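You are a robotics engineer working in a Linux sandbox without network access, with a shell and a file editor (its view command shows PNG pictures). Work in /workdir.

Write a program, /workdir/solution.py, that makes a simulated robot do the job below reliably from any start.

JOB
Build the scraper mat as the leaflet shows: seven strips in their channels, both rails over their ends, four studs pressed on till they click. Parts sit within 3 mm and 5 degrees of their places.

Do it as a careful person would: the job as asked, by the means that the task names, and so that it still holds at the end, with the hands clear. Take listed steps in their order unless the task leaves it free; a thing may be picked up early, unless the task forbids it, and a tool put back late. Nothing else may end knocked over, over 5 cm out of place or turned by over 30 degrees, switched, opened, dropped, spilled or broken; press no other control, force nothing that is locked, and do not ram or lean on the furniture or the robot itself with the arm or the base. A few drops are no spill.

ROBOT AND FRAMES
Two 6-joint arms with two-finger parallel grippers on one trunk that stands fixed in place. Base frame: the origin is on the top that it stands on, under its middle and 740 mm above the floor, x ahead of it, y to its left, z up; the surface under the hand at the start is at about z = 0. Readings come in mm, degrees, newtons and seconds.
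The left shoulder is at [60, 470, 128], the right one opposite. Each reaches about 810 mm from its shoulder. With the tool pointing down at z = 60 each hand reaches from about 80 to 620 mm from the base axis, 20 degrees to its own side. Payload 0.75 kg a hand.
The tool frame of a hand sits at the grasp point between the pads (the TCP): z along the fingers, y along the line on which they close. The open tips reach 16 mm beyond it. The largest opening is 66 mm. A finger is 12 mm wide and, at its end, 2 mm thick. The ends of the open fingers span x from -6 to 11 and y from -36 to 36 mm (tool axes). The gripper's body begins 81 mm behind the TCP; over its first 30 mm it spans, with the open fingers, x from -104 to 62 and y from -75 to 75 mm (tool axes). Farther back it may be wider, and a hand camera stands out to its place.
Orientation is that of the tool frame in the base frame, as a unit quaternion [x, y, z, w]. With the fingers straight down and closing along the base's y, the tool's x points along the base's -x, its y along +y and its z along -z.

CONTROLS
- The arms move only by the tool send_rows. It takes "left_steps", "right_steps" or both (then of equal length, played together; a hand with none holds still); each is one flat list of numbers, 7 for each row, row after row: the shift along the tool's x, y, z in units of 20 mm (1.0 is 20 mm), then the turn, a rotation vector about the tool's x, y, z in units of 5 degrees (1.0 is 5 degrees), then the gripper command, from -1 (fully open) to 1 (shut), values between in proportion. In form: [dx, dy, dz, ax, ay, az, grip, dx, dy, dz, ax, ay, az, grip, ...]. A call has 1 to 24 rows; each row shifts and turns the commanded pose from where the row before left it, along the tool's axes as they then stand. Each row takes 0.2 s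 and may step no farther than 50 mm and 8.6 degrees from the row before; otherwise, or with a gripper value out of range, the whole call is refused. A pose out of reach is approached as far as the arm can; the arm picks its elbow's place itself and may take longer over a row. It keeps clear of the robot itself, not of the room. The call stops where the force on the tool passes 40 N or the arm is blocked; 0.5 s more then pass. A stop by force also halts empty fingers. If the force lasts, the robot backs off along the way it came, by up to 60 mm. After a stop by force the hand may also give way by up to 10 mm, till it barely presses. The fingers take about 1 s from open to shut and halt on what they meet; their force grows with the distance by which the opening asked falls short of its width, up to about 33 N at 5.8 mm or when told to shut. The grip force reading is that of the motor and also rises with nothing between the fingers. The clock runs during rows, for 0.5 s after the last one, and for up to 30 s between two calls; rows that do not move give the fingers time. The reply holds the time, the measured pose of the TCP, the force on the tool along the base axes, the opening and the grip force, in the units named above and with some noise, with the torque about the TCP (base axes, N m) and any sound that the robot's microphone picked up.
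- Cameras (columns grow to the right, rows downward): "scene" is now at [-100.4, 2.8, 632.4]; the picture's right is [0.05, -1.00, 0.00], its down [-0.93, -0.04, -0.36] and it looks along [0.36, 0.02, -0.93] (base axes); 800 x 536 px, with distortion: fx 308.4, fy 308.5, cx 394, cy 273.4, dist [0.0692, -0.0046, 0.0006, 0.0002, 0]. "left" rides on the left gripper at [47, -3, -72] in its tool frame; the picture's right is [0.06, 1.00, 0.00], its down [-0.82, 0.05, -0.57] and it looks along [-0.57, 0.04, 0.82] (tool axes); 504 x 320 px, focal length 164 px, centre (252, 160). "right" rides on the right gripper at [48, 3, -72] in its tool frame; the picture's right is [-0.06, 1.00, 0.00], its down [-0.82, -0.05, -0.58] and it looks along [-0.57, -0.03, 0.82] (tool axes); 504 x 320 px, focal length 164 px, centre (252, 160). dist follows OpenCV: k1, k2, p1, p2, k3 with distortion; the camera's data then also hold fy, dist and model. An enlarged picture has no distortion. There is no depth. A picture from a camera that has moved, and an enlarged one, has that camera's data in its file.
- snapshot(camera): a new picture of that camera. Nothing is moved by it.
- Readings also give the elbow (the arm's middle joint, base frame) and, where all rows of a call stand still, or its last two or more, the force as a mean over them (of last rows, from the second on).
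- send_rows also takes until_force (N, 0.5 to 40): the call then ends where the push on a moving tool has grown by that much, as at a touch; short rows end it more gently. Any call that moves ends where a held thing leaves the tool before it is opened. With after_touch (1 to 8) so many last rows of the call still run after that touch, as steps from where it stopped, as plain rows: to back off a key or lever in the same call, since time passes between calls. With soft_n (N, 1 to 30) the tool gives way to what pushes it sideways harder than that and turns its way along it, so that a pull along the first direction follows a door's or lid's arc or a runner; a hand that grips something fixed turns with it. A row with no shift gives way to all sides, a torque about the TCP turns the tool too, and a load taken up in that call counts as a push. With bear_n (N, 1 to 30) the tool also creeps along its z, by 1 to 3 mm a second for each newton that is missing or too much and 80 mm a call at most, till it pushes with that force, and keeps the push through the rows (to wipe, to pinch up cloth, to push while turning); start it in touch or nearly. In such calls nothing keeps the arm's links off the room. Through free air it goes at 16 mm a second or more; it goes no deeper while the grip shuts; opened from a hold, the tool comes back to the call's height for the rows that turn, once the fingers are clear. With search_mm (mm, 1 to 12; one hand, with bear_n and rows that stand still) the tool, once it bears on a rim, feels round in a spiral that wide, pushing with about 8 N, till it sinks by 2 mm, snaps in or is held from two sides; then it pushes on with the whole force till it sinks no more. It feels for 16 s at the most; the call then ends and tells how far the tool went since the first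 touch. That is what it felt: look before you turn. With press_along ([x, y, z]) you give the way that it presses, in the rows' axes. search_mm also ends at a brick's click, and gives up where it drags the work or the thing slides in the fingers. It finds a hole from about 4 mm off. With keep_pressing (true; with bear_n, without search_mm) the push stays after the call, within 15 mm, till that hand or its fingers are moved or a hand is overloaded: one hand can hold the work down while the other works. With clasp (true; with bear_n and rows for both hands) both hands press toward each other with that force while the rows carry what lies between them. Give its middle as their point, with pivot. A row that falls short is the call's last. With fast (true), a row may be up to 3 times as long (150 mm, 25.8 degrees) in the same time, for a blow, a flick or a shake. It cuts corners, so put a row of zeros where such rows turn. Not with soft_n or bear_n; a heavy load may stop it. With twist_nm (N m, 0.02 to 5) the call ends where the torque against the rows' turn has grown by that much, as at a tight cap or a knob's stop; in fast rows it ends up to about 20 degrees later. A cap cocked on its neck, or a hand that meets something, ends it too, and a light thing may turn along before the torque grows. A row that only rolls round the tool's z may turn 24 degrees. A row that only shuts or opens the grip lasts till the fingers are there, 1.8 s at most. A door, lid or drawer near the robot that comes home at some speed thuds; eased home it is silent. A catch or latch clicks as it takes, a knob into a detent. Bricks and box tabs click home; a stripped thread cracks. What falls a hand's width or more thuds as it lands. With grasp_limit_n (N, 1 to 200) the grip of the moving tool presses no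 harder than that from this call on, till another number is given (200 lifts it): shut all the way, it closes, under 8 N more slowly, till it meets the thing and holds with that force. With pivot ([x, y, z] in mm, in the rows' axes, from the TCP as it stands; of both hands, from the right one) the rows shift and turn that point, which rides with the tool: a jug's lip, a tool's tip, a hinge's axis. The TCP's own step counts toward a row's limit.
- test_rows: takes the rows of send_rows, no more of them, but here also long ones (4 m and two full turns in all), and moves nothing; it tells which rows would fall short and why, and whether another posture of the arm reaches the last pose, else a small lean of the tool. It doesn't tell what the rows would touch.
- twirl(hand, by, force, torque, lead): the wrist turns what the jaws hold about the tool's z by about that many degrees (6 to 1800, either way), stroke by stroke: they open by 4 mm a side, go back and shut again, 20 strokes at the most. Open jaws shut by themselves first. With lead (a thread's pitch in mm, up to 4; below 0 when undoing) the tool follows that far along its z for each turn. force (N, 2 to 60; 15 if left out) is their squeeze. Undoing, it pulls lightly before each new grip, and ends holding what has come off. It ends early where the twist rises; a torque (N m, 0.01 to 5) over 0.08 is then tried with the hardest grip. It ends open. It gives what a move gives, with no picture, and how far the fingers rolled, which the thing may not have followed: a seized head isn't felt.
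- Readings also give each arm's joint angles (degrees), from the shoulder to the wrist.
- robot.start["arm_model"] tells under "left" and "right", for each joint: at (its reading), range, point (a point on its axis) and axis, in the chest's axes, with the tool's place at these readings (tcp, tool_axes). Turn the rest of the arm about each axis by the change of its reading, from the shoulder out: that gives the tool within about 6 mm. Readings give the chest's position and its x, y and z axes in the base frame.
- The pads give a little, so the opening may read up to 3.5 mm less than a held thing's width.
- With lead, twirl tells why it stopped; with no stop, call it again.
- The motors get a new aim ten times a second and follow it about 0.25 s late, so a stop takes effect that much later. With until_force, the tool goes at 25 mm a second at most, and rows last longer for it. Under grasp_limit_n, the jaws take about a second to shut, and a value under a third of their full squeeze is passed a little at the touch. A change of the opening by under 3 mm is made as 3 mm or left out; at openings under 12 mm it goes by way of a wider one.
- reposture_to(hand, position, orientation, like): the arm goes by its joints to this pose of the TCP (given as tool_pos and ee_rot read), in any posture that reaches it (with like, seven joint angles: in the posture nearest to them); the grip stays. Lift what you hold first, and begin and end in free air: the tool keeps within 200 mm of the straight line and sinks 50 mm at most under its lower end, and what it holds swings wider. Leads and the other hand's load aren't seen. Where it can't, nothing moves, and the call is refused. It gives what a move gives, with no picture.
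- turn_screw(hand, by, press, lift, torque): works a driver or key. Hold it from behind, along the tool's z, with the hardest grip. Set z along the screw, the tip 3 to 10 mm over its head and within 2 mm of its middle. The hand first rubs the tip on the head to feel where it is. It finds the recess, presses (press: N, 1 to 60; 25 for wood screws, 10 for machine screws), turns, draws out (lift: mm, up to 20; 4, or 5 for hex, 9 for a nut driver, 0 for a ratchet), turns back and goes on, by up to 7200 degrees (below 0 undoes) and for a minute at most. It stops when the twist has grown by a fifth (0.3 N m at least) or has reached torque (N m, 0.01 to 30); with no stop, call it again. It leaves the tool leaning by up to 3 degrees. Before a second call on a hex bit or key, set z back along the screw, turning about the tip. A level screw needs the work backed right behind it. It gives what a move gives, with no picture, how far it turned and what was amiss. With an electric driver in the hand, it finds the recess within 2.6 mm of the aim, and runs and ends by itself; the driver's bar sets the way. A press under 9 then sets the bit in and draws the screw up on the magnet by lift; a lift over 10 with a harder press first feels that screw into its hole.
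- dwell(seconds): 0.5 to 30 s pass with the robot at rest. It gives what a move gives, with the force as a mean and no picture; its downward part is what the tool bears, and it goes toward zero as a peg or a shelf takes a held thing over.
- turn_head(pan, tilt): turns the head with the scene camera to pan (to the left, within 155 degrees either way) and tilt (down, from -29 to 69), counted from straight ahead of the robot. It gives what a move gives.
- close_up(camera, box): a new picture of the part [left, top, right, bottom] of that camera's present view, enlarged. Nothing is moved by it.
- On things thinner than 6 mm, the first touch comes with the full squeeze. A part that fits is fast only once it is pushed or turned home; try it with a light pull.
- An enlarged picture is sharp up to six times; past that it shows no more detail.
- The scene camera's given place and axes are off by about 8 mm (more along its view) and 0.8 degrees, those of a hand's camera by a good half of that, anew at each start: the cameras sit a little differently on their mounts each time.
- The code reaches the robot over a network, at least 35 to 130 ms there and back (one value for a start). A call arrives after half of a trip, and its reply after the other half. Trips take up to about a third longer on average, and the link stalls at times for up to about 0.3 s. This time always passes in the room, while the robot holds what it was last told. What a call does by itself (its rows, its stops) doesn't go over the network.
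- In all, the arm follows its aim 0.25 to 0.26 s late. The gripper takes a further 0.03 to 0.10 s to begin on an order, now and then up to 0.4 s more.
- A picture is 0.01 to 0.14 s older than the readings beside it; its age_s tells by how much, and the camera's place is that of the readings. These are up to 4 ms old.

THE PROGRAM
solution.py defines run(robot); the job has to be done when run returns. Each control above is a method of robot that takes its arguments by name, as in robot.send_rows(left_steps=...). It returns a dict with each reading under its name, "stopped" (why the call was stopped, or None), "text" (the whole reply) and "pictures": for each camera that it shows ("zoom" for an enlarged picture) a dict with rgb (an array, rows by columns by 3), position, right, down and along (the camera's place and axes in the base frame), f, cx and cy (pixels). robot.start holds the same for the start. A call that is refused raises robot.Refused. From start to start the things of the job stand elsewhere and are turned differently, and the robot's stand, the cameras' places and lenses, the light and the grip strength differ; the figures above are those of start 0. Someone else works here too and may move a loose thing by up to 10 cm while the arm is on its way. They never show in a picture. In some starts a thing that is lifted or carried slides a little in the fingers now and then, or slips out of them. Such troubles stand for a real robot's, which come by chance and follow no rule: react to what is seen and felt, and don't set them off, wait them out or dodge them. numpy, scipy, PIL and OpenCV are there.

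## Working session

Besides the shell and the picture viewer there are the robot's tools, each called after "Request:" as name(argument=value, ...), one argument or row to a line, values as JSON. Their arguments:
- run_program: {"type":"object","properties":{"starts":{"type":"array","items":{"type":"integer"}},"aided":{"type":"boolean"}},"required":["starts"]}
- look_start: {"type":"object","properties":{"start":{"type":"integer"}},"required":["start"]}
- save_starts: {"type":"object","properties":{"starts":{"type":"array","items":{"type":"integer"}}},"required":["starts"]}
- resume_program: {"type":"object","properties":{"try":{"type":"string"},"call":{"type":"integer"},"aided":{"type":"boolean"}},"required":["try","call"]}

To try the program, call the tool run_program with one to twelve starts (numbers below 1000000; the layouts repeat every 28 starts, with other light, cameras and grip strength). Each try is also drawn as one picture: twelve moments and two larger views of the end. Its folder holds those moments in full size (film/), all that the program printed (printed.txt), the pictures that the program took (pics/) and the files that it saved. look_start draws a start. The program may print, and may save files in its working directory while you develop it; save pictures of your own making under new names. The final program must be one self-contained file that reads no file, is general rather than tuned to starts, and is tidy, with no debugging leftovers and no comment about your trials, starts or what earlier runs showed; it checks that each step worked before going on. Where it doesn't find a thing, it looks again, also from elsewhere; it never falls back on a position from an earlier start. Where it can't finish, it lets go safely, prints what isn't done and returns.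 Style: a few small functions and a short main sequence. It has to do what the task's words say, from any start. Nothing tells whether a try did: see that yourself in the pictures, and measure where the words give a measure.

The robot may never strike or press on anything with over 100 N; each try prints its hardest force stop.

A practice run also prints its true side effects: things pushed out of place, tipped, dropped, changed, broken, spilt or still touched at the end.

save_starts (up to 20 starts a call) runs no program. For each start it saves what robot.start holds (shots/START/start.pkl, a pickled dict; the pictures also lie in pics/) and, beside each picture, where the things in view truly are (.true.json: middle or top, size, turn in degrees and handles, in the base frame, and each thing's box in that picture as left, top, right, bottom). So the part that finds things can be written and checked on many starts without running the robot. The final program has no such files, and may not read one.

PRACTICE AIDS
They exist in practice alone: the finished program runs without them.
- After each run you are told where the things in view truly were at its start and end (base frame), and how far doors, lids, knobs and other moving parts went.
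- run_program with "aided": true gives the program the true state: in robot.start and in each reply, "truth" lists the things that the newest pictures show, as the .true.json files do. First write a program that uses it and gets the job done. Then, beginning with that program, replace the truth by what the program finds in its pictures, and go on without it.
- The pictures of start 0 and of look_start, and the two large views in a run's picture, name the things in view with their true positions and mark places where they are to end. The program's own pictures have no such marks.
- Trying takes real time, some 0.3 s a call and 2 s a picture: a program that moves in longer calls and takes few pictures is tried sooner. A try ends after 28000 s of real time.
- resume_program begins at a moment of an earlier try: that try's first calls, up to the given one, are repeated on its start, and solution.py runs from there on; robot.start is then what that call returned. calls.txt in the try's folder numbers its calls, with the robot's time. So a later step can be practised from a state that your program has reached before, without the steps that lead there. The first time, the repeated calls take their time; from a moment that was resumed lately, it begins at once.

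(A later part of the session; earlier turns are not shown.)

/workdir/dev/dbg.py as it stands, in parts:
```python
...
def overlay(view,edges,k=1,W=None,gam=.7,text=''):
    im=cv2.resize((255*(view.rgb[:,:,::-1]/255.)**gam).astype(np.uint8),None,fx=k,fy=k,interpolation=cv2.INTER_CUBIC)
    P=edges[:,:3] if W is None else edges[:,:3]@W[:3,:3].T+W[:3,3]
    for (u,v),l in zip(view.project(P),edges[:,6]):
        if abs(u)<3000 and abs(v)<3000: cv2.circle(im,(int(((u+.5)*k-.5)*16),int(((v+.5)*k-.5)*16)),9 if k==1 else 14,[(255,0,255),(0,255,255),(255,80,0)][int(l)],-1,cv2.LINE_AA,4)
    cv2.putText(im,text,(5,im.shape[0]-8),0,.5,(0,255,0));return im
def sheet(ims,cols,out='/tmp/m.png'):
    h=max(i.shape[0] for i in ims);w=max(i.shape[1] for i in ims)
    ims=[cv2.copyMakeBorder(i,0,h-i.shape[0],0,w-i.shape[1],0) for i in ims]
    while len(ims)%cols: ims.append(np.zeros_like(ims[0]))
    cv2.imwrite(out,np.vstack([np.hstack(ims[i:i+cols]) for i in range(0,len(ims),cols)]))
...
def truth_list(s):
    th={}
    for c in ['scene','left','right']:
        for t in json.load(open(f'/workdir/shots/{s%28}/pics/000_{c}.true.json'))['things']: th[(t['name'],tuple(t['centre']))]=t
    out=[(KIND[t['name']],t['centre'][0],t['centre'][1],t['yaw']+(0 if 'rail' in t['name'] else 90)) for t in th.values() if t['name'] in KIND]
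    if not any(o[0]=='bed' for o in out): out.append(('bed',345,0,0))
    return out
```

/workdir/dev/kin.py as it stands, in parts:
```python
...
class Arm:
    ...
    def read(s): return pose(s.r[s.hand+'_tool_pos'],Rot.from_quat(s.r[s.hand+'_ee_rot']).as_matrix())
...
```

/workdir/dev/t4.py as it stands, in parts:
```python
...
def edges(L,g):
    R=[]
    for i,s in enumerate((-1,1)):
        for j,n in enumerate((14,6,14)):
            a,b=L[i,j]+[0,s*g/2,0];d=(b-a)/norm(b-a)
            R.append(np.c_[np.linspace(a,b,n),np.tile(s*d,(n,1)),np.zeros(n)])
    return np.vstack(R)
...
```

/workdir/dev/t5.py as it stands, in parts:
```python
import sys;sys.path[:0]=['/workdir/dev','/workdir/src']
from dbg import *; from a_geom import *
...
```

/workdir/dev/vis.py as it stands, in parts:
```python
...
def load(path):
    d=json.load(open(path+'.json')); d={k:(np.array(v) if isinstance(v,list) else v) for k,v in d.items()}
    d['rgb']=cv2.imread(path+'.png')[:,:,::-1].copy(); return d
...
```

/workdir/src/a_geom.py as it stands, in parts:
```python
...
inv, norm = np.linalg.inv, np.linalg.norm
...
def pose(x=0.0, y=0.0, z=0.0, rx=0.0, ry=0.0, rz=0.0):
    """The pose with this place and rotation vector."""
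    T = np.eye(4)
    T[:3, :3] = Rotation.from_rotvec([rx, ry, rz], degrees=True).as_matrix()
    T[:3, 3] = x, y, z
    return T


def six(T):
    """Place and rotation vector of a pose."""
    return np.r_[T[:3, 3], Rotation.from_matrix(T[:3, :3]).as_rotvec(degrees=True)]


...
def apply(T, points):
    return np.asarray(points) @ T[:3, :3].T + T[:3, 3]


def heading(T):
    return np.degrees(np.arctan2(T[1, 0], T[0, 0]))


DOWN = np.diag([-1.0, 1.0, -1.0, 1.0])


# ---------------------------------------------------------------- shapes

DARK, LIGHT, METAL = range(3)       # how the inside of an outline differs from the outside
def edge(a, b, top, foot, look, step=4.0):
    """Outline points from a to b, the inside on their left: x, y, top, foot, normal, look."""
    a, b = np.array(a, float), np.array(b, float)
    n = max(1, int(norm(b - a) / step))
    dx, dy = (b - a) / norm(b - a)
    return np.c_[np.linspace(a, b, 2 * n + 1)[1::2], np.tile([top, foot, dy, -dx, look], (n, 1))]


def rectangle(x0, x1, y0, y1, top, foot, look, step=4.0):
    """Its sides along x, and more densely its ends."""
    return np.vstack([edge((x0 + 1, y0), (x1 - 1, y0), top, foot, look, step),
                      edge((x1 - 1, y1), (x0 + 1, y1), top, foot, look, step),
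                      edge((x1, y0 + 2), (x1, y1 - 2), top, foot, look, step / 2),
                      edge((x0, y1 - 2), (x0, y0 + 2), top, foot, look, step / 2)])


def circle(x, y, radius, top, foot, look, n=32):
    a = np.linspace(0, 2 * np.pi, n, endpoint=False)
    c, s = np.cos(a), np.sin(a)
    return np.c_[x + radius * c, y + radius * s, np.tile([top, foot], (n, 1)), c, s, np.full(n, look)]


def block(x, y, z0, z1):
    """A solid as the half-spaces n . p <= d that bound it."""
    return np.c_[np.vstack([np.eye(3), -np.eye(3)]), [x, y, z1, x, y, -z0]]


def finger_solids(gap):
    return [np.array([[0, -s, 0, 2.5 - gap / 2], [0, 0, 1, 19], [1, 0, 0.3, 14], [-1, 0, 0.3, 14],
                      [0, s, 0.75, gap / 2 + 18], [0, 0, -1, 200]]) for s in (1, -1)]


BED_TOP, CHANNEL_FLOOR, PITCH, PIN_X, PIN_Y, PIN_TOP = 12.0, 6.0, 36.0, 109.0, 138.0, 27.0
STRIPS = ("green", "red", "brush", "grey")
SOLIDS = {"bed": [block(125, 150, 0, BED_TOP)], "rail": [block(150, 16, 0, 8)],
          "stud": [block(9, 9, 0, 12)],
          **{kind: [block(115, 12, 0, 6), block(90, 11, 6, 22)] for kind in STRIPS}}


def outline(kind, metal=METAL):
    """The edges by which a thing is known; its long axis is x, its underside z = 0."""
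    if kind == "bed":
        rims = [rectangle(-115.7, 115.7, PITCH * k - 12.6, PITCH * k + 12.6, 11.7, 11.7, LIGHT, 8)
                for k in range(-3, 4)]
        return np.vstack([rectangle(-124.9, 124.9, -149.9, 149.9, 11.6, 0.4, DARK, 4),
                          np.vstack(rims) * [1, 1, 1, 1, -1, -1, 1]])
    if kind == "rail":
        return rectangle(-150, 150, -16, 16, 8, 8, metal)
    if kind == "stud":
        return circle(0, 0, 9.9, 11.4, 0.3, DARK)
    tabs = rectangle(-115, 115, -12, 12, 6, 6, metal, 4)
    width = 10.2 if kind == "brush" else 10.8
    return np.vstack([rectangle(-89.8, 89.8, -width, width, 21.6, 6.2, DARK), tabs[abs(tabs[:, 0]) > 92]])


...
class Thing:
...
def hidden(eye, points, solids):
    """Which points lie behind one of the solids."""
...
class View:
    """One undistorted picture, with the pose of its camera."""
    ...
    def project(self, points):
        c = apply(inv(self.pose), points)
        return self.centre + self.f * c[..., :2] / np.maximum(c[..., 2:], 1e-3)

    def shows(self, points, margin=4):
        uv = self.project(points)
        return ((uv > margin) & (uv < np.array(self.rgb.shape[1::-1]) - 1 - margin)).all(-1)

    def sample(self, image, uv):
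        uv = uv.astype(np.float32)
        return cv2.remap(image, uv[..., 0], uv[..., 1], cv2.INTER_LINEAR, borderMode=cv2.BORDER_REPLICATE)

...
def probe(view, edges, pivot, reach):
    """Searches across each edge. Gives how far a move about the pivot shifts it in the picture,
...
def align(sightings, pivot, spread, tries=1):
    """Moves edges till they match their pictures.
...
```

View /tmp/m.png

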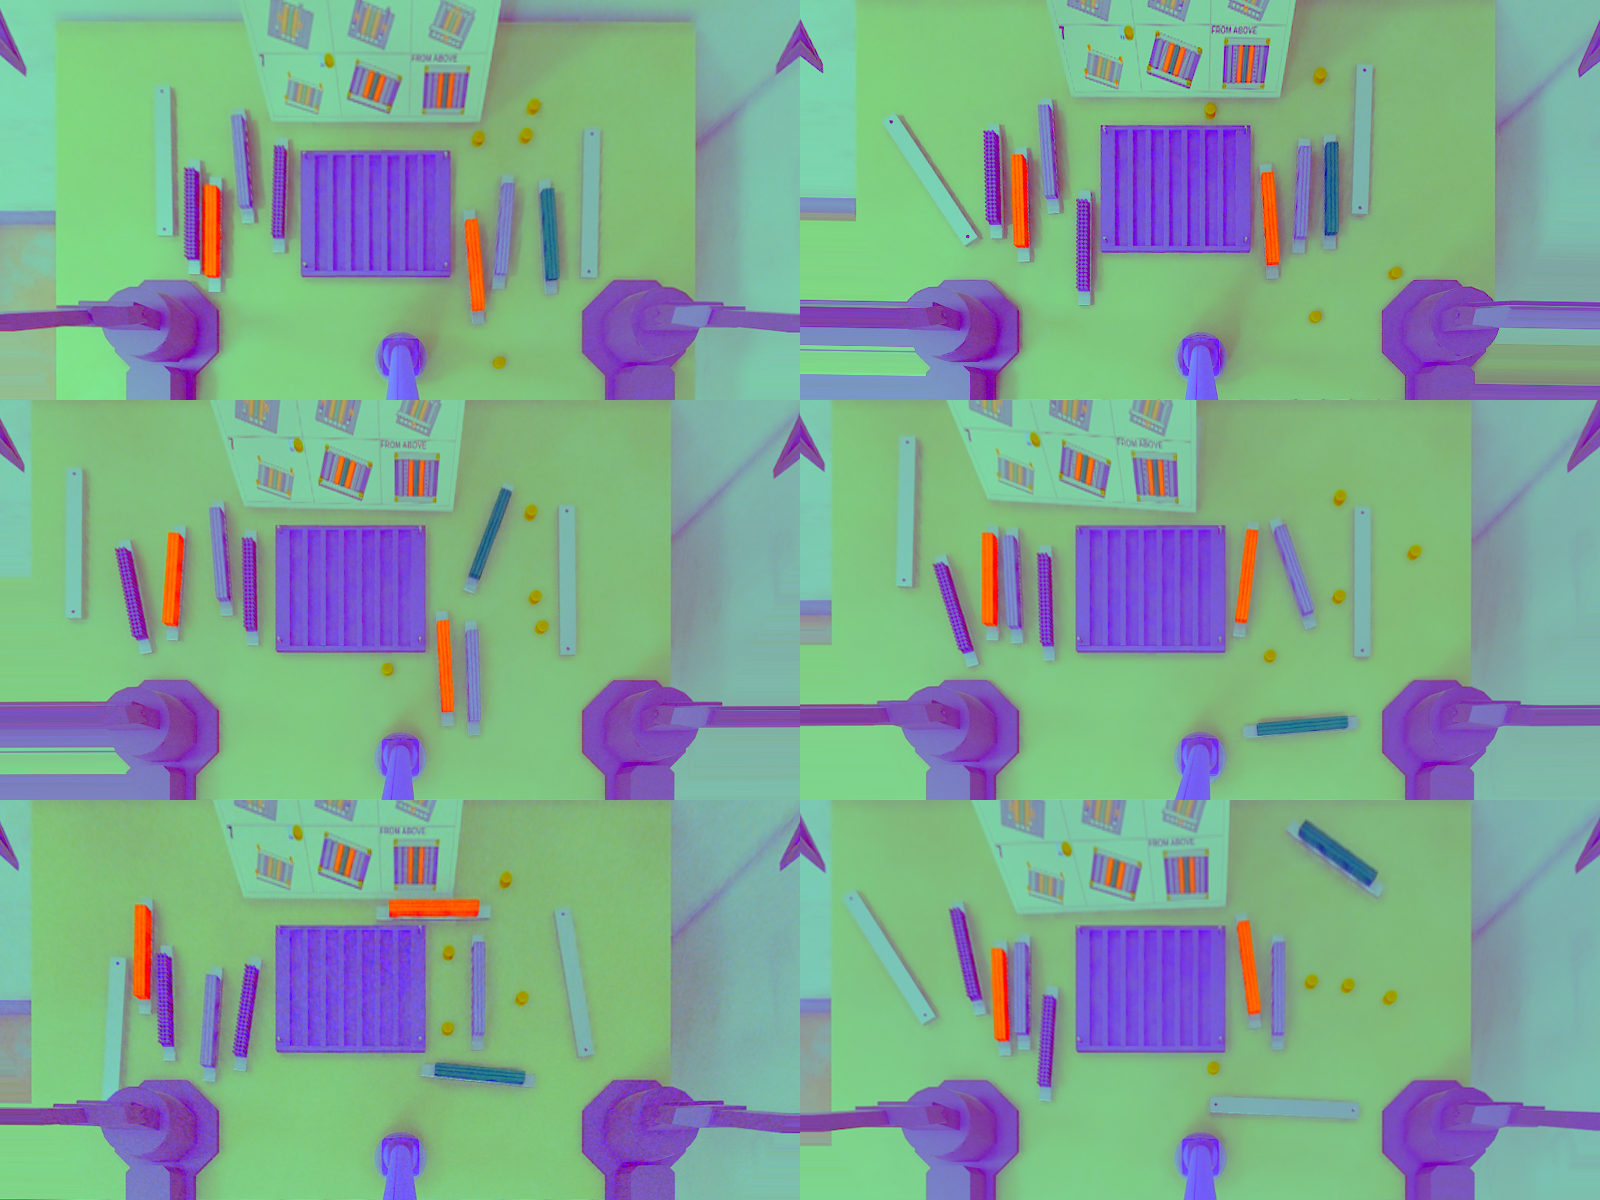

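```bash
cd /workdir && python3 - <<'EOF'
import pickle,numpy as np
np.set_printoptions(precision=3,suppress=True,linewidth=200)
D=pickle.load(open('runs/009_start0/data.pkl','rb'))
print({k:(v if k!='rgb' else v.shape) for k,v in D['raw'].items()})
print(D['start'].keys())
for h in('left','right'):
    for k,v in D['start']['arm_model'][h].items(): print(h,k,np.array(v).tolist())
EOF
cat > /tmp/v.py <<'EOF'
import sys;sys.path[:0]=['/workdir/dev','/workdir/src']
from dbg import *; from a_geom import *
ims=[]
for s,(lx,ly,la) in ((1,(606,48,3)),(4,(608,215,5))):
    D=pickle.load(open(f'runs/009_start{s}/data.pkl','rb'))
    things=[Thing(k,pose(x,y,0,0,0,a)) for k,x,y,a in truth_list(s)];bed=[t for t in things if t.kind=='bed'][0]
    z=View(D['zooms'][0]);W,q,F=align([(z,z.edges([bed],things))],bed.pose,np.array([8,8,8,.6,.6,.6]),100)
    v=View(D['scene'],inv(W)@z.given)
    T=pose(lx,ly,0,0,0,la)@pose(-96.5,0,0,0,-63.2,0)
    E=rectangle(0,297,-210,210,0,0,0,8);P=apply(T,E[:,:3])
    c=[(x+r*np.cos(a),y+r*np.sin(a),z) for x,y,r,z in((0,0,28,0),(0,0,28,150),(0,0,28,300),(60,470,130,0),(60,-470,130,0),(60,470,75,90),(60,-470,75,90)) for a in np.linspace(0,6.28,30)]
    P=np.vstack([P,c])
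    ims.append(overlay(v,np.c_[P,P,0*P]))
sheet(ims,2)
EOF
python3 /tmp/v.py
```

```text
{'position': array([-88.1,   0.1, 642.5]), 'right': array([ 0.001, -1.   ,  0.   ]), 'down': array([-0.866, -0.001, -0.5  ]), 'along': array([ 0.5  ,  0.001, -0.866]), 'f': 308.4, 'cx': 394.0, 'cy': 273.4, 'fy': 308.5, 'dist': array([ 0.069, -0.005,  0.001,  0.   ,  0.   ]), 'model': 'radial', 'age_s': 0.037, 'rgb': (536, 800, 3)}
dict_keys(['stopped', 'text', 'clock', 'left_tool_pos', 'left_ee_rot', 'left_force', 'left_torque', 'left_finger_gap', 'left_gripper_force', 'left_joint angles', 'left_elbow', 'right_tool_pos', 'right_ee_rot', 'right_force', 'right_torque', 'right_finger_gap', 'right_gripper_force', 'right_joint angles', 'right_elbow', 'chest position', 'chest axes', 'head pan, tilt', 'pictures', 'arm_model'])
left at [54.42, 29.93, 0.0, 50.47, 0.02, 100.37, 54.29]
left range [[-175.0, 175.0], [-104.0, 70.0], [0.0, 0.0], [2.0, 178.0], [-175.0, 175.0], [-105.0, 126.0], [-175.0, 175.0]]
left point [[60.0, 470.0, -48.0], [60.0, 470.0, 0.0], [60.0, 470.0, 0.0], [177.1, 306.3, 230.3], [291.8, 145.9, 263.7], [349.2, 65.7, 280.3], [348.3, 66.8, 175.6]]
left axis [[0.0, 0.0, -1.0], [0.8134, 0.5818, 0.0], [0.0, 0.0, 0.0], [0.8134, 0.5818, 0.0], [-0.5736, 0.802, -0.1667], [0.8134, 0.5817, -0.0003], [0.008, -0.0108, 0.9999]]
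left slides [False, False, False, False, False, False, False]
left tcp [347.7, 67.8, 80.6]
left tool_axes [[-1.0, 0.0015, 0.0073], [0.0016, 0.9999, 0.0108], [-0.0073, 0.0108, -0.9999]]
right at [49.22, -0.19, 0.0, 81.95, -0.02, 98.86, 49.09]
right range [[-175.0, 175.0], [-104.0, 70.0], [0.0, 0.0], [2.0, 178.0], [-175.0, 175.0], [-105.0, 126.0], [-175.0, 175.0]]
right point [[60.0, -470.0, -48.0], [60.0, -470.0, 0.0], [60.0, -470.0, 0.0], [98.3, -425.6, 300.2], [227.6, -275.8, 328.9], [292.2, -200.8, 343.2], [291.5, -201.7, 238.4]]
right axis [[0.0, 0.0, 1.0], [-0.7572, 0.6532, 0.0], [0.0, 0.0, 0.0], [-0.7572, 0.6532, 0.0], [0.6465, 0.7494, 0.1432], [-0.7571, 0.6532, -0.0003], [-0.007, -0.0085, -0.9999]]
right slides [False, False, False, False, False, False, False]
right tcp [290.9, -202.5, 143.4]
right tool_axes [[-1.0, -0.0013, 0.0062], [-0.0013, 1.0, -0.0085], [-0.0062, -0.0085, -0.9999]]
```

View /tmp/m.png

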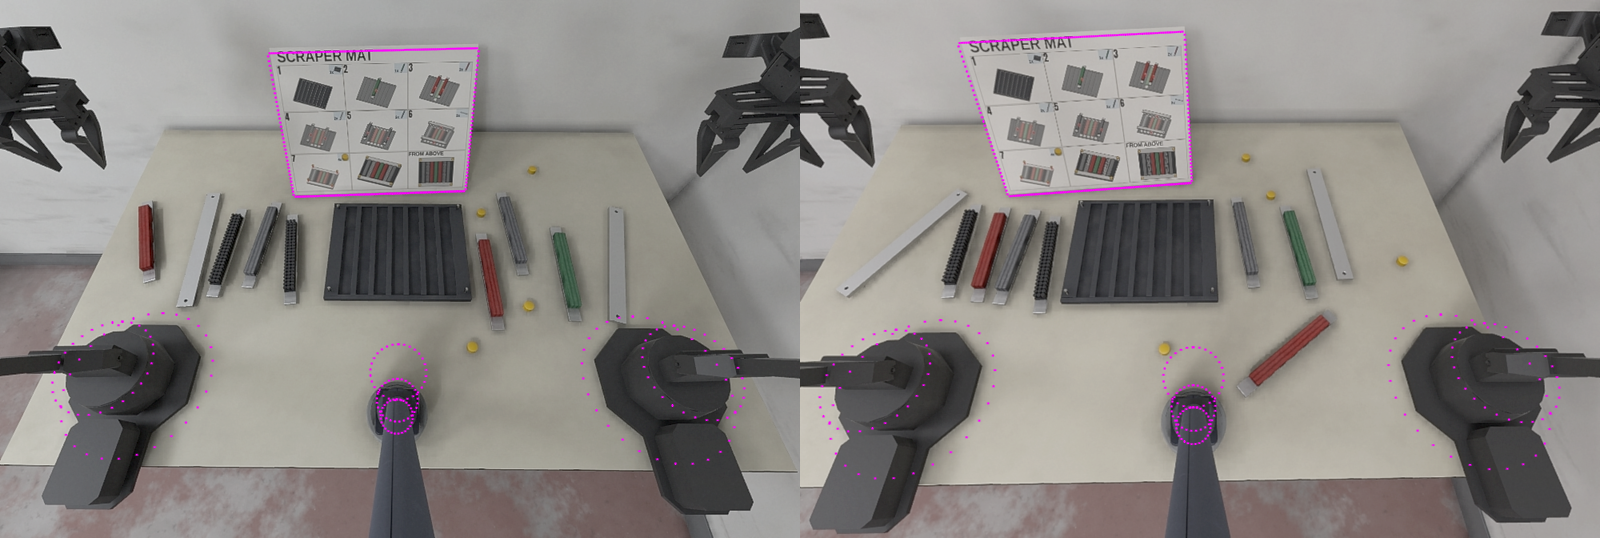

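```bash
cd /workdir && python3 - <<'EOF'
s=open('src/a_geom.py').read()
s=s.replace('''def finger_solids(gap):
    return [np.array([[0, -s, 0, 2.5 - gap / 2], [0, 0, 1, 19], [1, 0, 0.3, 14], [-1, 0, 0.3, 14],
                      [0, s, 0.75, gap / 2 + 18], [0, 0, -1, 200]]) for s in (1, -1)]
''','''def finger_solids(gap):
    """The fingers in the hand's frame, which lies midway between their tips."""
    return [np.array([[0, -s, 0, 1.2 - gap / 2], [0, 0, 1, 1.2], [1, 0, 0.37, 6.2], [-1, 0, 0.37, 6.2],
                      [0, s, 0.5, gap / 2 + 3], [0, 0, -1, 200]]) for s in (1, -1)]


def finger_edges(gap):
    lines = [((10.2, 13, -26.7), (5.4, 2.6, -2.7), 14), ((3, 0.2, 0), (-4, 0.2, 0), 6),
             ((-6.1, 0.3, -3.7), (-18.7, 3.8, -38.7), 14)]
    rows = np.vstack([np.c_[np.linspace(a, b, n), np.tile(np.subtract(b, a), (n, 1)), np.full(n, DARK)]
                      for a, b, n in lines]) + [0, gap / 2, 0, 0, 0, 0, 0]
    return np.vstack([rows, rows * [1, -1, 1, -1, 1, -1, 1]])
''')
s=s.replace('''          "stud": [block(9, 9, 0, 12)],
''','''          "stud": [block(9, 9, 0, 12)],
          "leaflet": [np.vstack([block(190, 210, 0, 270), [-0.91, 0, 0.42, 0]])],
''')
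s=s.replace('''    if kind == "rail":
        return rect''','''    if kind == "leaflet":
        return np.vstack([edge((0, 205), (0, -205), 0, 0, METAL, 10)] + [
            edge((0.46 * z - 2 * s, -210 * s), (0.46 * z + 2 * s, -210 * s), z, z, METAL)
            for s in (1, -1) for z in range(4, 100, 6)])
    if kind == "rail":
        return rect''')
s=s.replace('''def heading(T):
    return np.degrees(np.arctan2(T[1, 0], T[0, 0]))
''','''def heading(T):
    return np.degrees(np.arctan2(T[1, 0], T[0, 0]))


def level(T, z=0.0):
    """The pose laid flat at this height."""
    return pose(T[0, 3], T[1, 3], z, rz=heading(T))
''')
open('src/a_geom.py','w').write(s)
EOF
cat > src/b_find.py <<'EOF'


# ---------------------------------------------------------------- finding things

# Brightness, redness and blueness against the table's, how much they vary, and the patch that has them.
COLOURS = {"bed": ((-1.2, -0.05, 0.17), (0.45, 0.15, 0.1), (250, 300, 10)),
           "leaflet": ((0.3, -0.02, 0.09), (0.45, 0.15, 0.05), (40, 420, 0)),
           "green": ((-0.9, -0.43, 0.02), (0.6, 0.18, 0.2), (180, 22, 16)),
           "red": ((-1.0, 0.8, -0.38), (0.6, 0.3, 0.25), (180, 22, 16)),
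           "brush": ((-1.4, -0.03, 0.13), (0.35, 0.15, 0.1), (180, 22, 16)),
           "grey": ((-0.6, -0.03, 0.14), (0.25, 0.15, 0.06), (180, 22, 16)),
           "rail": ((0.15, -0.02, 0.11), (0.4, 0.15, 0.045), (300, 28, 8)),
           "stud": ((-0.4, 0.18, -1.2), (0.6, 0.25, 0.45), (20, 20, 8))}
CELL = 4.0
TABLE = np.stack(np.meshgrid(np.arange(-140, 760, CELL), np.arange(-860, 860, CELL), [0.0],
                             indexing="ij"), -1)[:, :, 0]


def tints(view, points):
    red, green, blue = np.moveaxis(view.sample(np.log(view.rgb + 8), view.project(points)), -1, 0)
    return np.stack([(red + green + blue) / 3, red - green, blue - (red + green) / 2], -1)


def table_tint(view):
    """The table's colour in this picture: the commonest among the lighter and warmer ones."""
    middle = TABLE[50:180:2, 70:-70:2]
    seen = tints(view, middle)[view.shows(middle)]
    seen = seen[seen[:, 0] > np.percentile(seen[:, 0], 30)]
    return np.median(seen[seen[:, 2] < np.percentile(seen[:, 2], 70)], 0)


def likeness(view, kind, points):
    colour, spread, _ = COLOURS[kind]
    return np.exp(-0.5 * np.square((tints(view, points) - table_tint(view) - colour) / spread).sum(-1))


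def candidates(view, kind, known):
    """Poses, the best first, where a patch of this kind's colour and size shows."""
    length, width, height = COLOURS[kind][2]
    points = TABLE + [0, 0, height]
    free = view.shows(points)
    solids = view.solids + [solid for thing in known for solid in thing.solids()]
    free[free] = ~hidden(view.pose[:3, 3], points[free], solids)
    alike = (likeness(view, kind, points) * free).astype(np.float32)
    span = int(np.hypot(length, width) / 2 / CELL) + 6
    grid = np.stack(np.mgrid[-span:span + 1, -span:span + 1, 0:1], -1)[:, :, 0] * CELL
    turns = {"stud": [0], "bed": range(-45, 45, 3), "leaflet": range(-30, 30, 2)}.get(kind, range(-90, 90, 3))
    scores = []
    for turn in turns:
        x, y, _ = np.moveaxis(apply(pose(rz=-turn), grid), -1, 0)
        out = np.maximum(abs(x - (kind == "leaflet") * length / 2) - length / 2, abs(y) - width / 2)
        inside, around = out < 0, (out > 8) & (out < 20) & ((x < length) | (kind != "leaflet"))
        scores.append(cv2.filter2D(alike, -1, inside / inside.sum() - around / around.sum(),
                                   borderType=cv2.BORDER_CONSTANT))
    best, which = np.max(scores, 0), np.argmax(scores, 0)
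    peaks = np.argwhere((best == ndimage.maximum_filter(best, 9)) & (best > 0.3))
    return [pose(*TABLE[i, j], rz=turns[which[i, j]]) for i, j in sorted(peaks, key=lambda p: -best[tuple(p)])[:8]]


def refit(thing, views, others, spread, tries=40):
    """Moves the thing to where the pictures show it. Gives the share of its outline that they bear out."""
    move, match, _ = align([(view, view.edges([thing], others)) for view in views], thing.pose, np.array(spread), tries)
    thing.pose = move @ thing.pose
    return match


def sliding(mm, degrees):
    """The spread of something that stays flat on its support."""
    return [mm, mm, 0.01, 0.01, 0.01, degrees]


class Head:
    """The scene camera. Its errors are measured on the bed, whose shape is known."""

    def __init__(self, robot):
        self.robot, self.error = robot, np.eye(4)

    def turn(self, pan=0, tilt=60):
        self.robot.turn_head(pan=pan, tilt=tilt)
        self.lens = self.robot.snapshot(camera="scene")["pictures"]["scene"]

    def view(self, points=None):
        """A new picture: the whole view, or enlarged round these points."""
        lens = self.lens
        size = np.array(lens["rgb"].shape[1::-1])
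        middle, half = size / 2, size / 2
        if points is not None:
            seen = apply(inv(View(lens).given @ self.error), points)
            matrix = np.array([[lens["f"], 0, lens["cx"]], [0, lens["f"], lens["cy"]], [0, 0, 1]])
            uv = cv2.projectPoints(seen, np.zeros(3), np.zeros(3), matrix, lens.get("dist"))[0][:, 0]
            half = half * np.clip(((np.ptp(uv, axis=0) + 30) / size).max(), 1 / 6, 1)
            middle = np.clip((uv.min(0) + uv.max(0)) / 2, half, size - half)
        box = [int(v) for v in np.r_[middle - half, middle + half]]
        view = View(self.robot.close_up(camera="scene", box=box)["pictures"]["zoom"])
        view.pose = view.given @ self.error
        return view

    def close_up(self, thing):
        return self.view(apply(thing.pose, outline(thing.kind)[:, :3]))

    def find_bed(self):
        for place in candidates(self.view(), "bed", []):
            bed = Thing("bed", place)
            view = self.close_up(bed)
            refit(bed, [view], [], sliding(6, 2), 100)
            for _ in range(2):
                if refit(bed, [view], [], [5, 5, 8, 0.8, 0.8, 0.8]) < 0.7:
                    break
                view.pose = level(bed.pose) @ inv(bed.pose) @ view.pose
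                bed.pose = level(bed.pose)
            else:
                self.error = inv(view.given) @ view.pose
                return bed

    def search(self, whole, kind, count, known):
        """Up to so many things of this kind that are not yet known."""
        found = []
        for place in candidates(whole, kind, known):
            thing = Thing(kind, place)
            if len(found) == count or any(norm(t.pose[:2, 3] - place[:2, 3]) < 16 for t in known + found):
                continue
            if refit(thing, [whole], known + found, sliding(5, 2)) > 0.55:
                if refit(thing, [self.close_up(thing)], known + found, sliding(2, 0.7)) > 0.6:
                    found.append(thing)
        return found
EOF
cat > dev/t6.py <<'EOF'
import sys;sys.path[:0]=['/workdir/dev','/workdir/src']
from dbg import *;import time
exec(open('src/a_geom.py').read()+open('src/b_find.py').read())
class FH(Head):
    def view(s,points=None):
        vs=[View(z) for z in D['zooms']+[D['scene']]]
        for v in vs: v.pose=v.given@s.error
        return vs[-1] if points is None else next((v for v in vs if v.shows(points).all()),vs[-1])
_r=refit
def refit(t,*a):
    m=_r(t,*a);LOG.append((t.kind,t.pose[:2,3].round(),round(m,2)));return m
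for f in sorted(glob.glob('runs/009_*/data.pkl')+glob.glob('runs/010_*/data.pkl')):
    s=int(f.split('start')[1].split('/')[0]);D=pickle.load(open(f,'rb'));LOG=[]
    tl=truth_list(s)
    if s==12: tl[-1]=('bed',345,100,0)
    t0=time.time();h=FH(None);bed=h.find_bed();things=[bed];whole=h.view()
    for k,n in dict(leaflet=1,green=1,red=2,brush=2,grey=2,rail=2,stud=4).items(): things+=h.search(whole,k,n,things)
    b=[t for t in tl if t[0]=='bed'][0];W=pose(b[1],b[2])@inv(bed.pose);errs=[]
    for k,x,y,a in tl:
        e=[np.r_[(W@t.pose)[:2,3]-[x,y],(heading(W@t.pose)-a+90)%180-90 if k!='stud' else 0] for t in things if t.kind==k]
        errs.append(min(e,key=norm) if e else np.full(3,99))
    lf=[six(W@t.pose)[[0,1,5]] for t in things if t.kind=='leaflet']
    print(s,len(things),'bed',six(W)[[0,1,5]],'max',abs(np.array(errs)).max(0),'leaf',lf,'%.1fs'%(time.time()-t0),len(LOG),[l for l in LOG if l[2]<.8])
EOF
python3 dev/t6.py
```

```text
0 15 bed [ 3.45  6.8  -0.35] max [2.31 1.07 0.59] leaf [array([485.85,  49.86,  -0.13])] 3.0s 35 [('bed', array([287.,  44.]), 0.55), ('red', array([248., 369.]), 0.69), ('red', array([248., 368.]), 0.63), ('brush', array([ 667., -813.]), 0.26), ('brush', array([ 77., 676.]), 0.57), ('brush', array([ 77., 676.]), 0.56), ('brush', array([673., 811.]), 0.41), ('grey', array([ 258., -210.]), 0.72), ('grey', array([ 257., -212.]), 0.77), ('stud', array([ 449., -256.]), 0.75), ('stud', array([  -7., -204.]), 0.65), ('stud', array([ 443., -161.]), 0.7)]
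1 15 bed [-7.08  3.13  0.41] max [2.53 1.3  0.34] leaf [array([513.09,  43.33,   2.47])] 2.8s 32 [('bed', array([346.,  -7.]), 0.5), ('brush', array([ 670., -817.]), 0.2), ('grey', array([ 402., -265.]), 0.77), ('stud', array([ 212., -268.]), 0.73), ('stud', array([ 589., -348.]), 0.64), ('stud', array([ 590., -348.]), 0.71), ('stud', array([ 452., -202.]), 0.7), ('stud', array([ 127., -146.]), 0.74)]
10 15 bed [ 5.84 -2.8  -0.43] max [12.7   1.36  0.43] leaf [array([535.94, 100.3 ,  -0.46])] 2.8s 31 [('bed', array([336., 104.]), 0.65), ('grey', array([ 338., -143.]), 0.75), ('grey', array([ 337., -143.]), 0.69), ('stud', array([162., -58.]), 0.72), ('stud', array([ 571., -143.]), 0.74)]
11 14 bed [ 1.28  2.12 -0.42] max [ 50.13 197.34   0.46] leaf [array([536.11,  99.66,   0.02])] 2.8s 31 [('bed', array([331.,  98.]), 0.47), ('grey', array([ 328., -140.]), 0.79), ('stud', array([ 282., -259.]), 0.67), ('stud', array([ 552., -184.]), 0.78), ('stud', array([ 554., -183.]), 0.63), ('stud', array([499.,  11.]), 0.64), ('stud', array([501.,  13.]), 0.54), ('stud', array([ 129., -162.]), 0.73)]
2 15 bed [-9.95  1.72  0.59] max [1.98 0.84 0.52] leaf [array([502.19, 123.55,  -0.75])] 2.7s 34 [('bed', array([353.,  93.]), 0.59), ('brush', array([ 670., -814.]), 0.32), ('brush', array([683., 781.]), 0.34), ('brush', array([ 143., -499.]), 0.28)]
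3 14 bed [ 0.69  4.17 -0.86] max [ 81.41 506.45   6.89] leaf [array([535.64,  49.91,  -0.13])] 2.8s 40 [('brush', array([ 675., -806.]), 0.26), ('brush', array([654., 819.]), 0.16), ('brush', array([ 143., -510.]), 0.33), ('grey', array([ 335., -199.]), 0.78), ('grey', array([ 335., -199.]), 0.42), ('grey', array([128., 504.]), 0.18), ('grey', array([-30., 521.]), 0.05), ('grey', array([ 744., -310.]), 0.46), ('grey', array([ 41., 516.]), 0.13), ('grey', array([ 102., -578.]), 0.17), ('grey', array([  79., -528.]), 0.1)]
4 15 bed [-3.79 -2.2  -0.76] max [2.35 1.42 0.49] leaf [array([516.  , 206.16,   4.86])] 2.8s 31 [('bed', array([344., 106.]), 0.61), ('grey', array([333., 361.]), 0.73), ('grey', array([333., 362.]), 0.72), ('stud', array([ 313., -420.]), 0.73), ('stud', array([ 314., -420.]), 0.62), ('stud', array([ 488., -173.]), 0.74), ('stud', array([ 489., -172.]), 0.7), ('stud', array([ 607., -125.]), 0.73), ('stud', array([ 608., -124.]), 0.69)]
5 15 bed [ 2.54 -7.81  0.26] max [2.05 1.49 0.47] leaf [array([512.2 , 104.36,  -1.12])] 2.8s 33 [('bed', array([339., 105.]), 0.53), ('brush', array([ 681., -812.]), 0.3), ('brush', array([669., 819.]), 0.21), ('stud', array([ 264., -276.]), 0.77), ('stud', array([ 493., -256.]), 0.75), ('stud', array([ 494., -256.]), 0.75)]
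6 15 bed [ 4.47  3.17 -0.04] max [1.93 1.58 0.58] leaf [array([508.18,  71.69,   1.36])] 2.8s 34 [('bed', array([338.,  96.]), 0.64), ('brush', array([668., 807.]), 0.34), ('brush', array([ 655., -809.]), 0.26), ('brush', array([282., 293.]), 0.78), ('brush', array([ 134., -500.]), 0.27), ('grey', array([392., 350.]), 0.75)]
7 15 bed [ 1.3  -2.61  0.37] max [1.84 1.05 0.64] leaf [array([530.01,  85.11,   1.  ])] 3.1s 31 [('bed', array([349., 102.]), 0.49), ('stud', array([ 316., -215.]), 0.73), ('stud', array([ 242., -208.]), 0.77), ('stud', array([ 161., -210.]), 0.77), ('stud', array([150., -10.]), 0.69)]
8 15 bed [-11.12  -4.7    0.41] max [2.62 0.9  0.35] leaf [array([518.31, 218.42,  -3.58])] 3.0s 32 [('bed', array([347.,  99.]), 0.4), ('brush', array([676., 803.]), 0.35), ('grey', array([366., 377.]), 0.67), ('grey', array([366., 377.]), 0.64), ('stud', array([ 425., -427.]), 0.75), ('stud', array([ 426., -427.]), 0.68), ('stud', array([ 337., -276.]), 0.73), ('stud', array([ 220., -137.]), 0.77), ('stud', array([ 537., -279.]), 0.75)]
9 15 bed [14.29  9.74  0.29] max [2.37 1.48 0.54] leaf [array([499.42,  53.33,  -1.47])] 2.8s 34 [('brush', array([672., 815.]), 0.24), ('brush', array([ 632., -815.]), 0.27), ('brush', array([ 119., -513.]), 0.29), ('grey', array([ 301., -263.]), 0.77), ('stud', array([ 585., -274.]), 0.63)]
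12 15 bed [ 4.24 -0.61  0.4 ] max [2.4  2.03 0.54] leaf [array([525.13, 114.97,  -1.07])] 2.8s 31 [('bed', array([339.,  97.]), 0.59), ('grey', array([ 316., -166.]), 0.77), ('stud', array([ 292., -356.]), 0.69), ('stud', array([ 309., -419.]), 0.65), ('stud', array([ 220., -427.]), 0.73), ('stud', array([ 371., -296.]), 0.69)]
14 15 bed [-5.78 -7.69 -0.76] max [2.27 0.65 0.66] leaf [array([532.65, 105.45,  -0.44])] 2.8s 33 [('bed', array([351., 113.]), 0.65), ('brush', array([  97., -687.]), 0.6), ('brush', array([  98., -687.]), 0.55), ('brush', array([317., 480.]), 0.72)]
16 15 bed [ 5.99  0.17 -0.13] max [1.66 1.4  0.39] leaf [array([524.38,  78.89,   0.83])] 2.8s 33 [('bed', array([338., 100.]), 0.79), ('brush', array([ 665., -812.]), 0.32), ('rail', array([740., 695.]), 0.33)]
23 15 bed [ 3.12 -3.08  0.02] max [2.24 1.34 0.47] leaf [array([509.46, 159.16,   2.12])] 2.8s 31 [('bed', array([338., 102.]), 0.54), ('grey', array([337., 358.]), 0.69), ('grey', array([337., 359.]), 0.7), ('stud', array([ 324., -377.]), 0.62), ('stud', array([ 348., -293.]), 0.78), ('stud', array([ 356., -220.]), 0.75), ('stud', array([182., -23.]), 0.69)]
```

```bash
cd /workdir && cat > /tmp/v.py <<'EOF'
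import sys;sys.path[:0]=['/workdir/dev','/workdir/src']
from dbg import *; from a_geom import *
ims=[]
for s,kk in ((3,'grey'),(10,'grey'),(8,'grey'),(11,'stud')):
    D=pickle.load(open(f'runs/009_start{s}/data.pkl','rb'))
    things=[Thing(k,pose(x,y,0,0,0,a)) for k,x,y,a in truth_list(s)];bed=[t for t in things if t.kind=='bed'][0]
    z=View(D['zooms'][0]);W,q,F=align([(z,z.edges([bed],things))],bed.pose,np.array([8,8,8,.6,.6,.6]),100)
    t=[t for t in things if t.kind==kk][{8:1,11:3}.get(s,0)]
    for zz in D['zooms']:
        v=View(zz,inv(W)@z.given)
        if v.shows(apply(t.pose,outline(kk)[:,:3])).all(): break
    E=v.edges([t],things);uv=v.project(E[:,:3]);a=uv.mean(0).astype(int)
    im=overlay(v,E,3);im0=overlay(v,E[:0],3)
    for i in(im0,im): ims.append(i[max(0,a[1]*3-400):a[1]*3+400,max(0,a[0]*3-110):a[0]*3+110])
sheet(ims,8)
EOF
python3 /tmp/v.py
```

```text
(no output)
```

View /tmp/m.png

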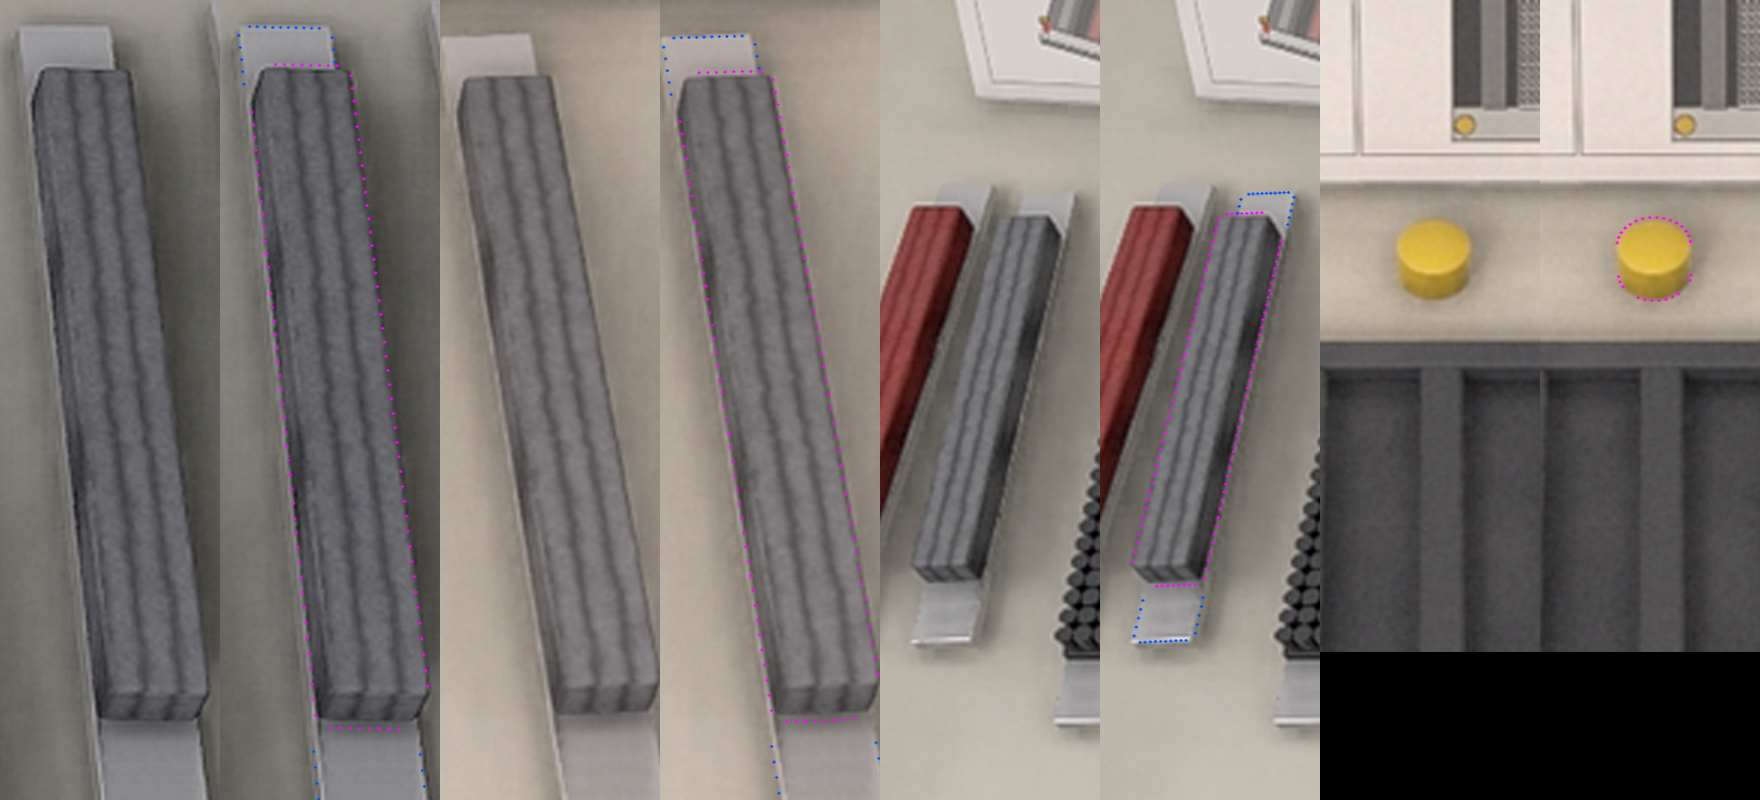

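```bash
cd /workdir && cat > dev/t7.py <<'EOF'
import sys;sys.path[:0]=['/workdir/dev','/workdir/src']
from dbg import *;import time,collections
exec(open('src/a_geom.py').read()+open('src/b_find.py').read())
PAR={'felt':[89,10.8,10.8,21.6,6.2,115,12],'brush':[89.8,10.2,10.2,21.6,6.2,115,12],'stud':[9.7,11.4,.3],'rail':[150,16]}
_o=outline
def grp(k): return 'felt' if k in('red','green','grey') else k
def outline(kind,metal=METAL):
    p=PAR.get(grp(kind))
    if p is None: return _o(kind,metal)
    if kind=='stud': return circle(0,0,p[0],p[1],p[2],DARK)
    if kind=='rail': return rectangle(-150,150,-16,16,8,8,metal)*[p[0]/150,p[1]/16,1,1,1,1,1]
    t=rectangle(-115,115,-12,12,6,6,metal,4);t=t[abs(t[:,0])>92]*[p[5]/115,p[6]/12,1,1,1,1,1]
    return np.vstack([rectangle(-89,89,-10.8,10.8,p[3],p[4],DARK)*[p[0]/89,p[1]/10.8,1,1,1,1,1],t])
SC=[]
for f in sorted(glob.glob('runs/009_*/data.pkl')+glob.glob('runs/010_*/data.pkl')):
    s=int(f.split('start')[1].split('/')[0]);D=pickle.load(open(f,'rb'));tl=truth_list(s)
    if s==12: tl[-1]=('bed',345,100,0)
    things=[Thing(k,pose(x,y,0,0,0,a)) for k,x,y,a in tl];bed=[t for t in things if t.kind=='bed'][0]
    z=View(D['zooms'][0]);W,q,F=align([(z,z.edges([bed],things))],bed.pose,np.array([8,8,8,.6,.6,.6]),100)
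    SC.append((things,[View(zz,inv(W)@z.given) for zz in D['zooms']],[t.pose.copy() for t in things]))
for it in range(3):
    H=collections.defaultdict(float);G=collections.defaultdict(float);Q=collections.defaultdict(list);E=collections.defaultdict(list)
    for things,views,T0 in SC:
        for t,t0 in zip(things,T0):
            if t.kind=='bed': continue
            v=next((v for v in views if v.shows(apply(t.pose,outline(t.kind)[:,:3])).all()),None)
            if v is None: continue
            Q[t.kind].append(refit(t,[v],things,sliding(2,.5 if t.kind!='stud' else .01),20));E[t.kind].append(np.r_[t.pose[:2,3]-t0[:2,3],t0[1,3]])
            eye=v.pose[:3,3];e=t.edges(eye);ok=v.shows(e[:,:3])&~hidden(eye,e[:,:3],[s for o in things for s in o.solids()])
            rates,near=probe(v,e,t.pose,5);d=near[:,10];w=ok/(1+(d/1.2)**2)**2;d=np.where(abs(d)<9,d,0)
            uv=v.project(e[:,:3]);al=v.project(e[:,:3]+.01*e[:,3:6])-uv;al/=norm(al,axis=1,keepdims=True);out=al[:,::-1]*[-1,1]
            p=PAR[grp(t.kind)];J=[]
            for i in range(len(p)):
                p[i]+=.01;J.append(((v.project(t.edges(eye)[:,:3])-uv)*out).sum(1)/.01);p[i]-=.01
            J=np.array(J).T;J[abs(J)>20]=0;A=rates[:,[0,1,5]];B=np.linalg.solve(A.T*w@A+np.eye(3)*.01,A.T*w@np.c_[J,d]);Jr=np.c_[J,d]-A@B
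            H[grp(t.kind)]+=Jr[:,:-1].T*w@Jr[:,:-1];G[grp(t.kind)]+=Jr[:,:-1].T*w@Jr[:,-1]
    for k in PAR: PAR[k]=list(np.array(PAR[k])+np.linalg.solve(H[k]+np.eye(len(PAR[k]))*5,G[k]))
    print({k:np.round(v,2) for k,v in PAR.items()},{k:(round(min(v),2),round(np.mean(v),2)) for k,v in Q.items()})
for k,e in E.items(): e=np.array(e);print(k,e[:,0].mean(),e[:,0].std(),np.polyfit(e[:,2],e[:,1],1)*[500,1],e[:,1].std())
EOF
python3 dev/t7.py
```

```text
{'felt': array([ 88.82,  11.27,  10.8 ,  21.01,   7.45, 115.3 ,  11.99]), 'brush': array([ 88.68,  10.66,  10.2 ,  21.07,   6.34, 115.38,  11.99]), 'stud': array([ 9.37, 11.01,  0.68]), 'rail': array([150.38,  16.17])} {'grey': (0.66, np.float64(0.93)), 'brush': (0.71, np.float64(0.95)), 'red': (0.67, np.float64(0.98)), 'green': (0.99, np.float64(1.0)), 'rail': (0.9, np.float64(1.0)), 'stud': (0.84, np.float64(0.98))}
{'felt': array([ 88.82,  11.32,  10.8 ,  20.96,   7.63, 115.35,  11.99]), 'brush': array([ 88.68,  10.59,  10.2 ,  21.09,   6.26, 115.45,  12.  ]), 'stud': array([ 9.22, 11.13,  0.57]), 'rail': array([150.44,  16.18])} {'grey': (0.65, np.float64(0.93)), 'brush': (0.96, np.float64(1.0)), 'red': (0.65, np.float64(0.98)), 'green': (0.99, np.float64(1.0)), 'rail': (0.89, np.float64(1.0)), 'stud': (0.94, np.float64(1.0))}
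{'felt': array([ 88.82,  11.33,  10.8 ,  20.96,   7.67, 115.35,  11.99]), 'brush': array([ 88.68,  10.59,  10.2 ,  21.18,   6.25, 115.46,  12.  ]), 'stud': array([ 9.16, 11.23,  0.46]), 'rail': array([150.45,  16.18])} {'grey': (0.65, np.float64(0.93)), 'brush': (0.96, np.float64(1.0)), 'red': (0.65, np.float64(0.98)), 'green': (0.98, np.float64(1.0)), 'rail': (0.89, np.float64(1.0)), 'stud': (0.88, np.float64(1.0))}
grey 0.22030354777634642 0.3433999934912592 [ 0.44 -0.16] 0.40498535040226935
brush 0.2507407610952779 0.4116045056233518 [ 0.72 -0.15] 0.4509462541175281
red 0.07168770292396154 0.38752885775882134 [ 0.48 -0.08] 0.4324945605480143
green 0.03781721177165931 0.26361315961562054 [1.59 0.63] 0.36304676321734586
rail -0.24282938320256608 0.42980948869485786 [0.13 0.14] 0.4105764968116828
stud -0.5141387855875119 0.3536776140519816 [-0.44 -0.03] 0.42212916316021654
```

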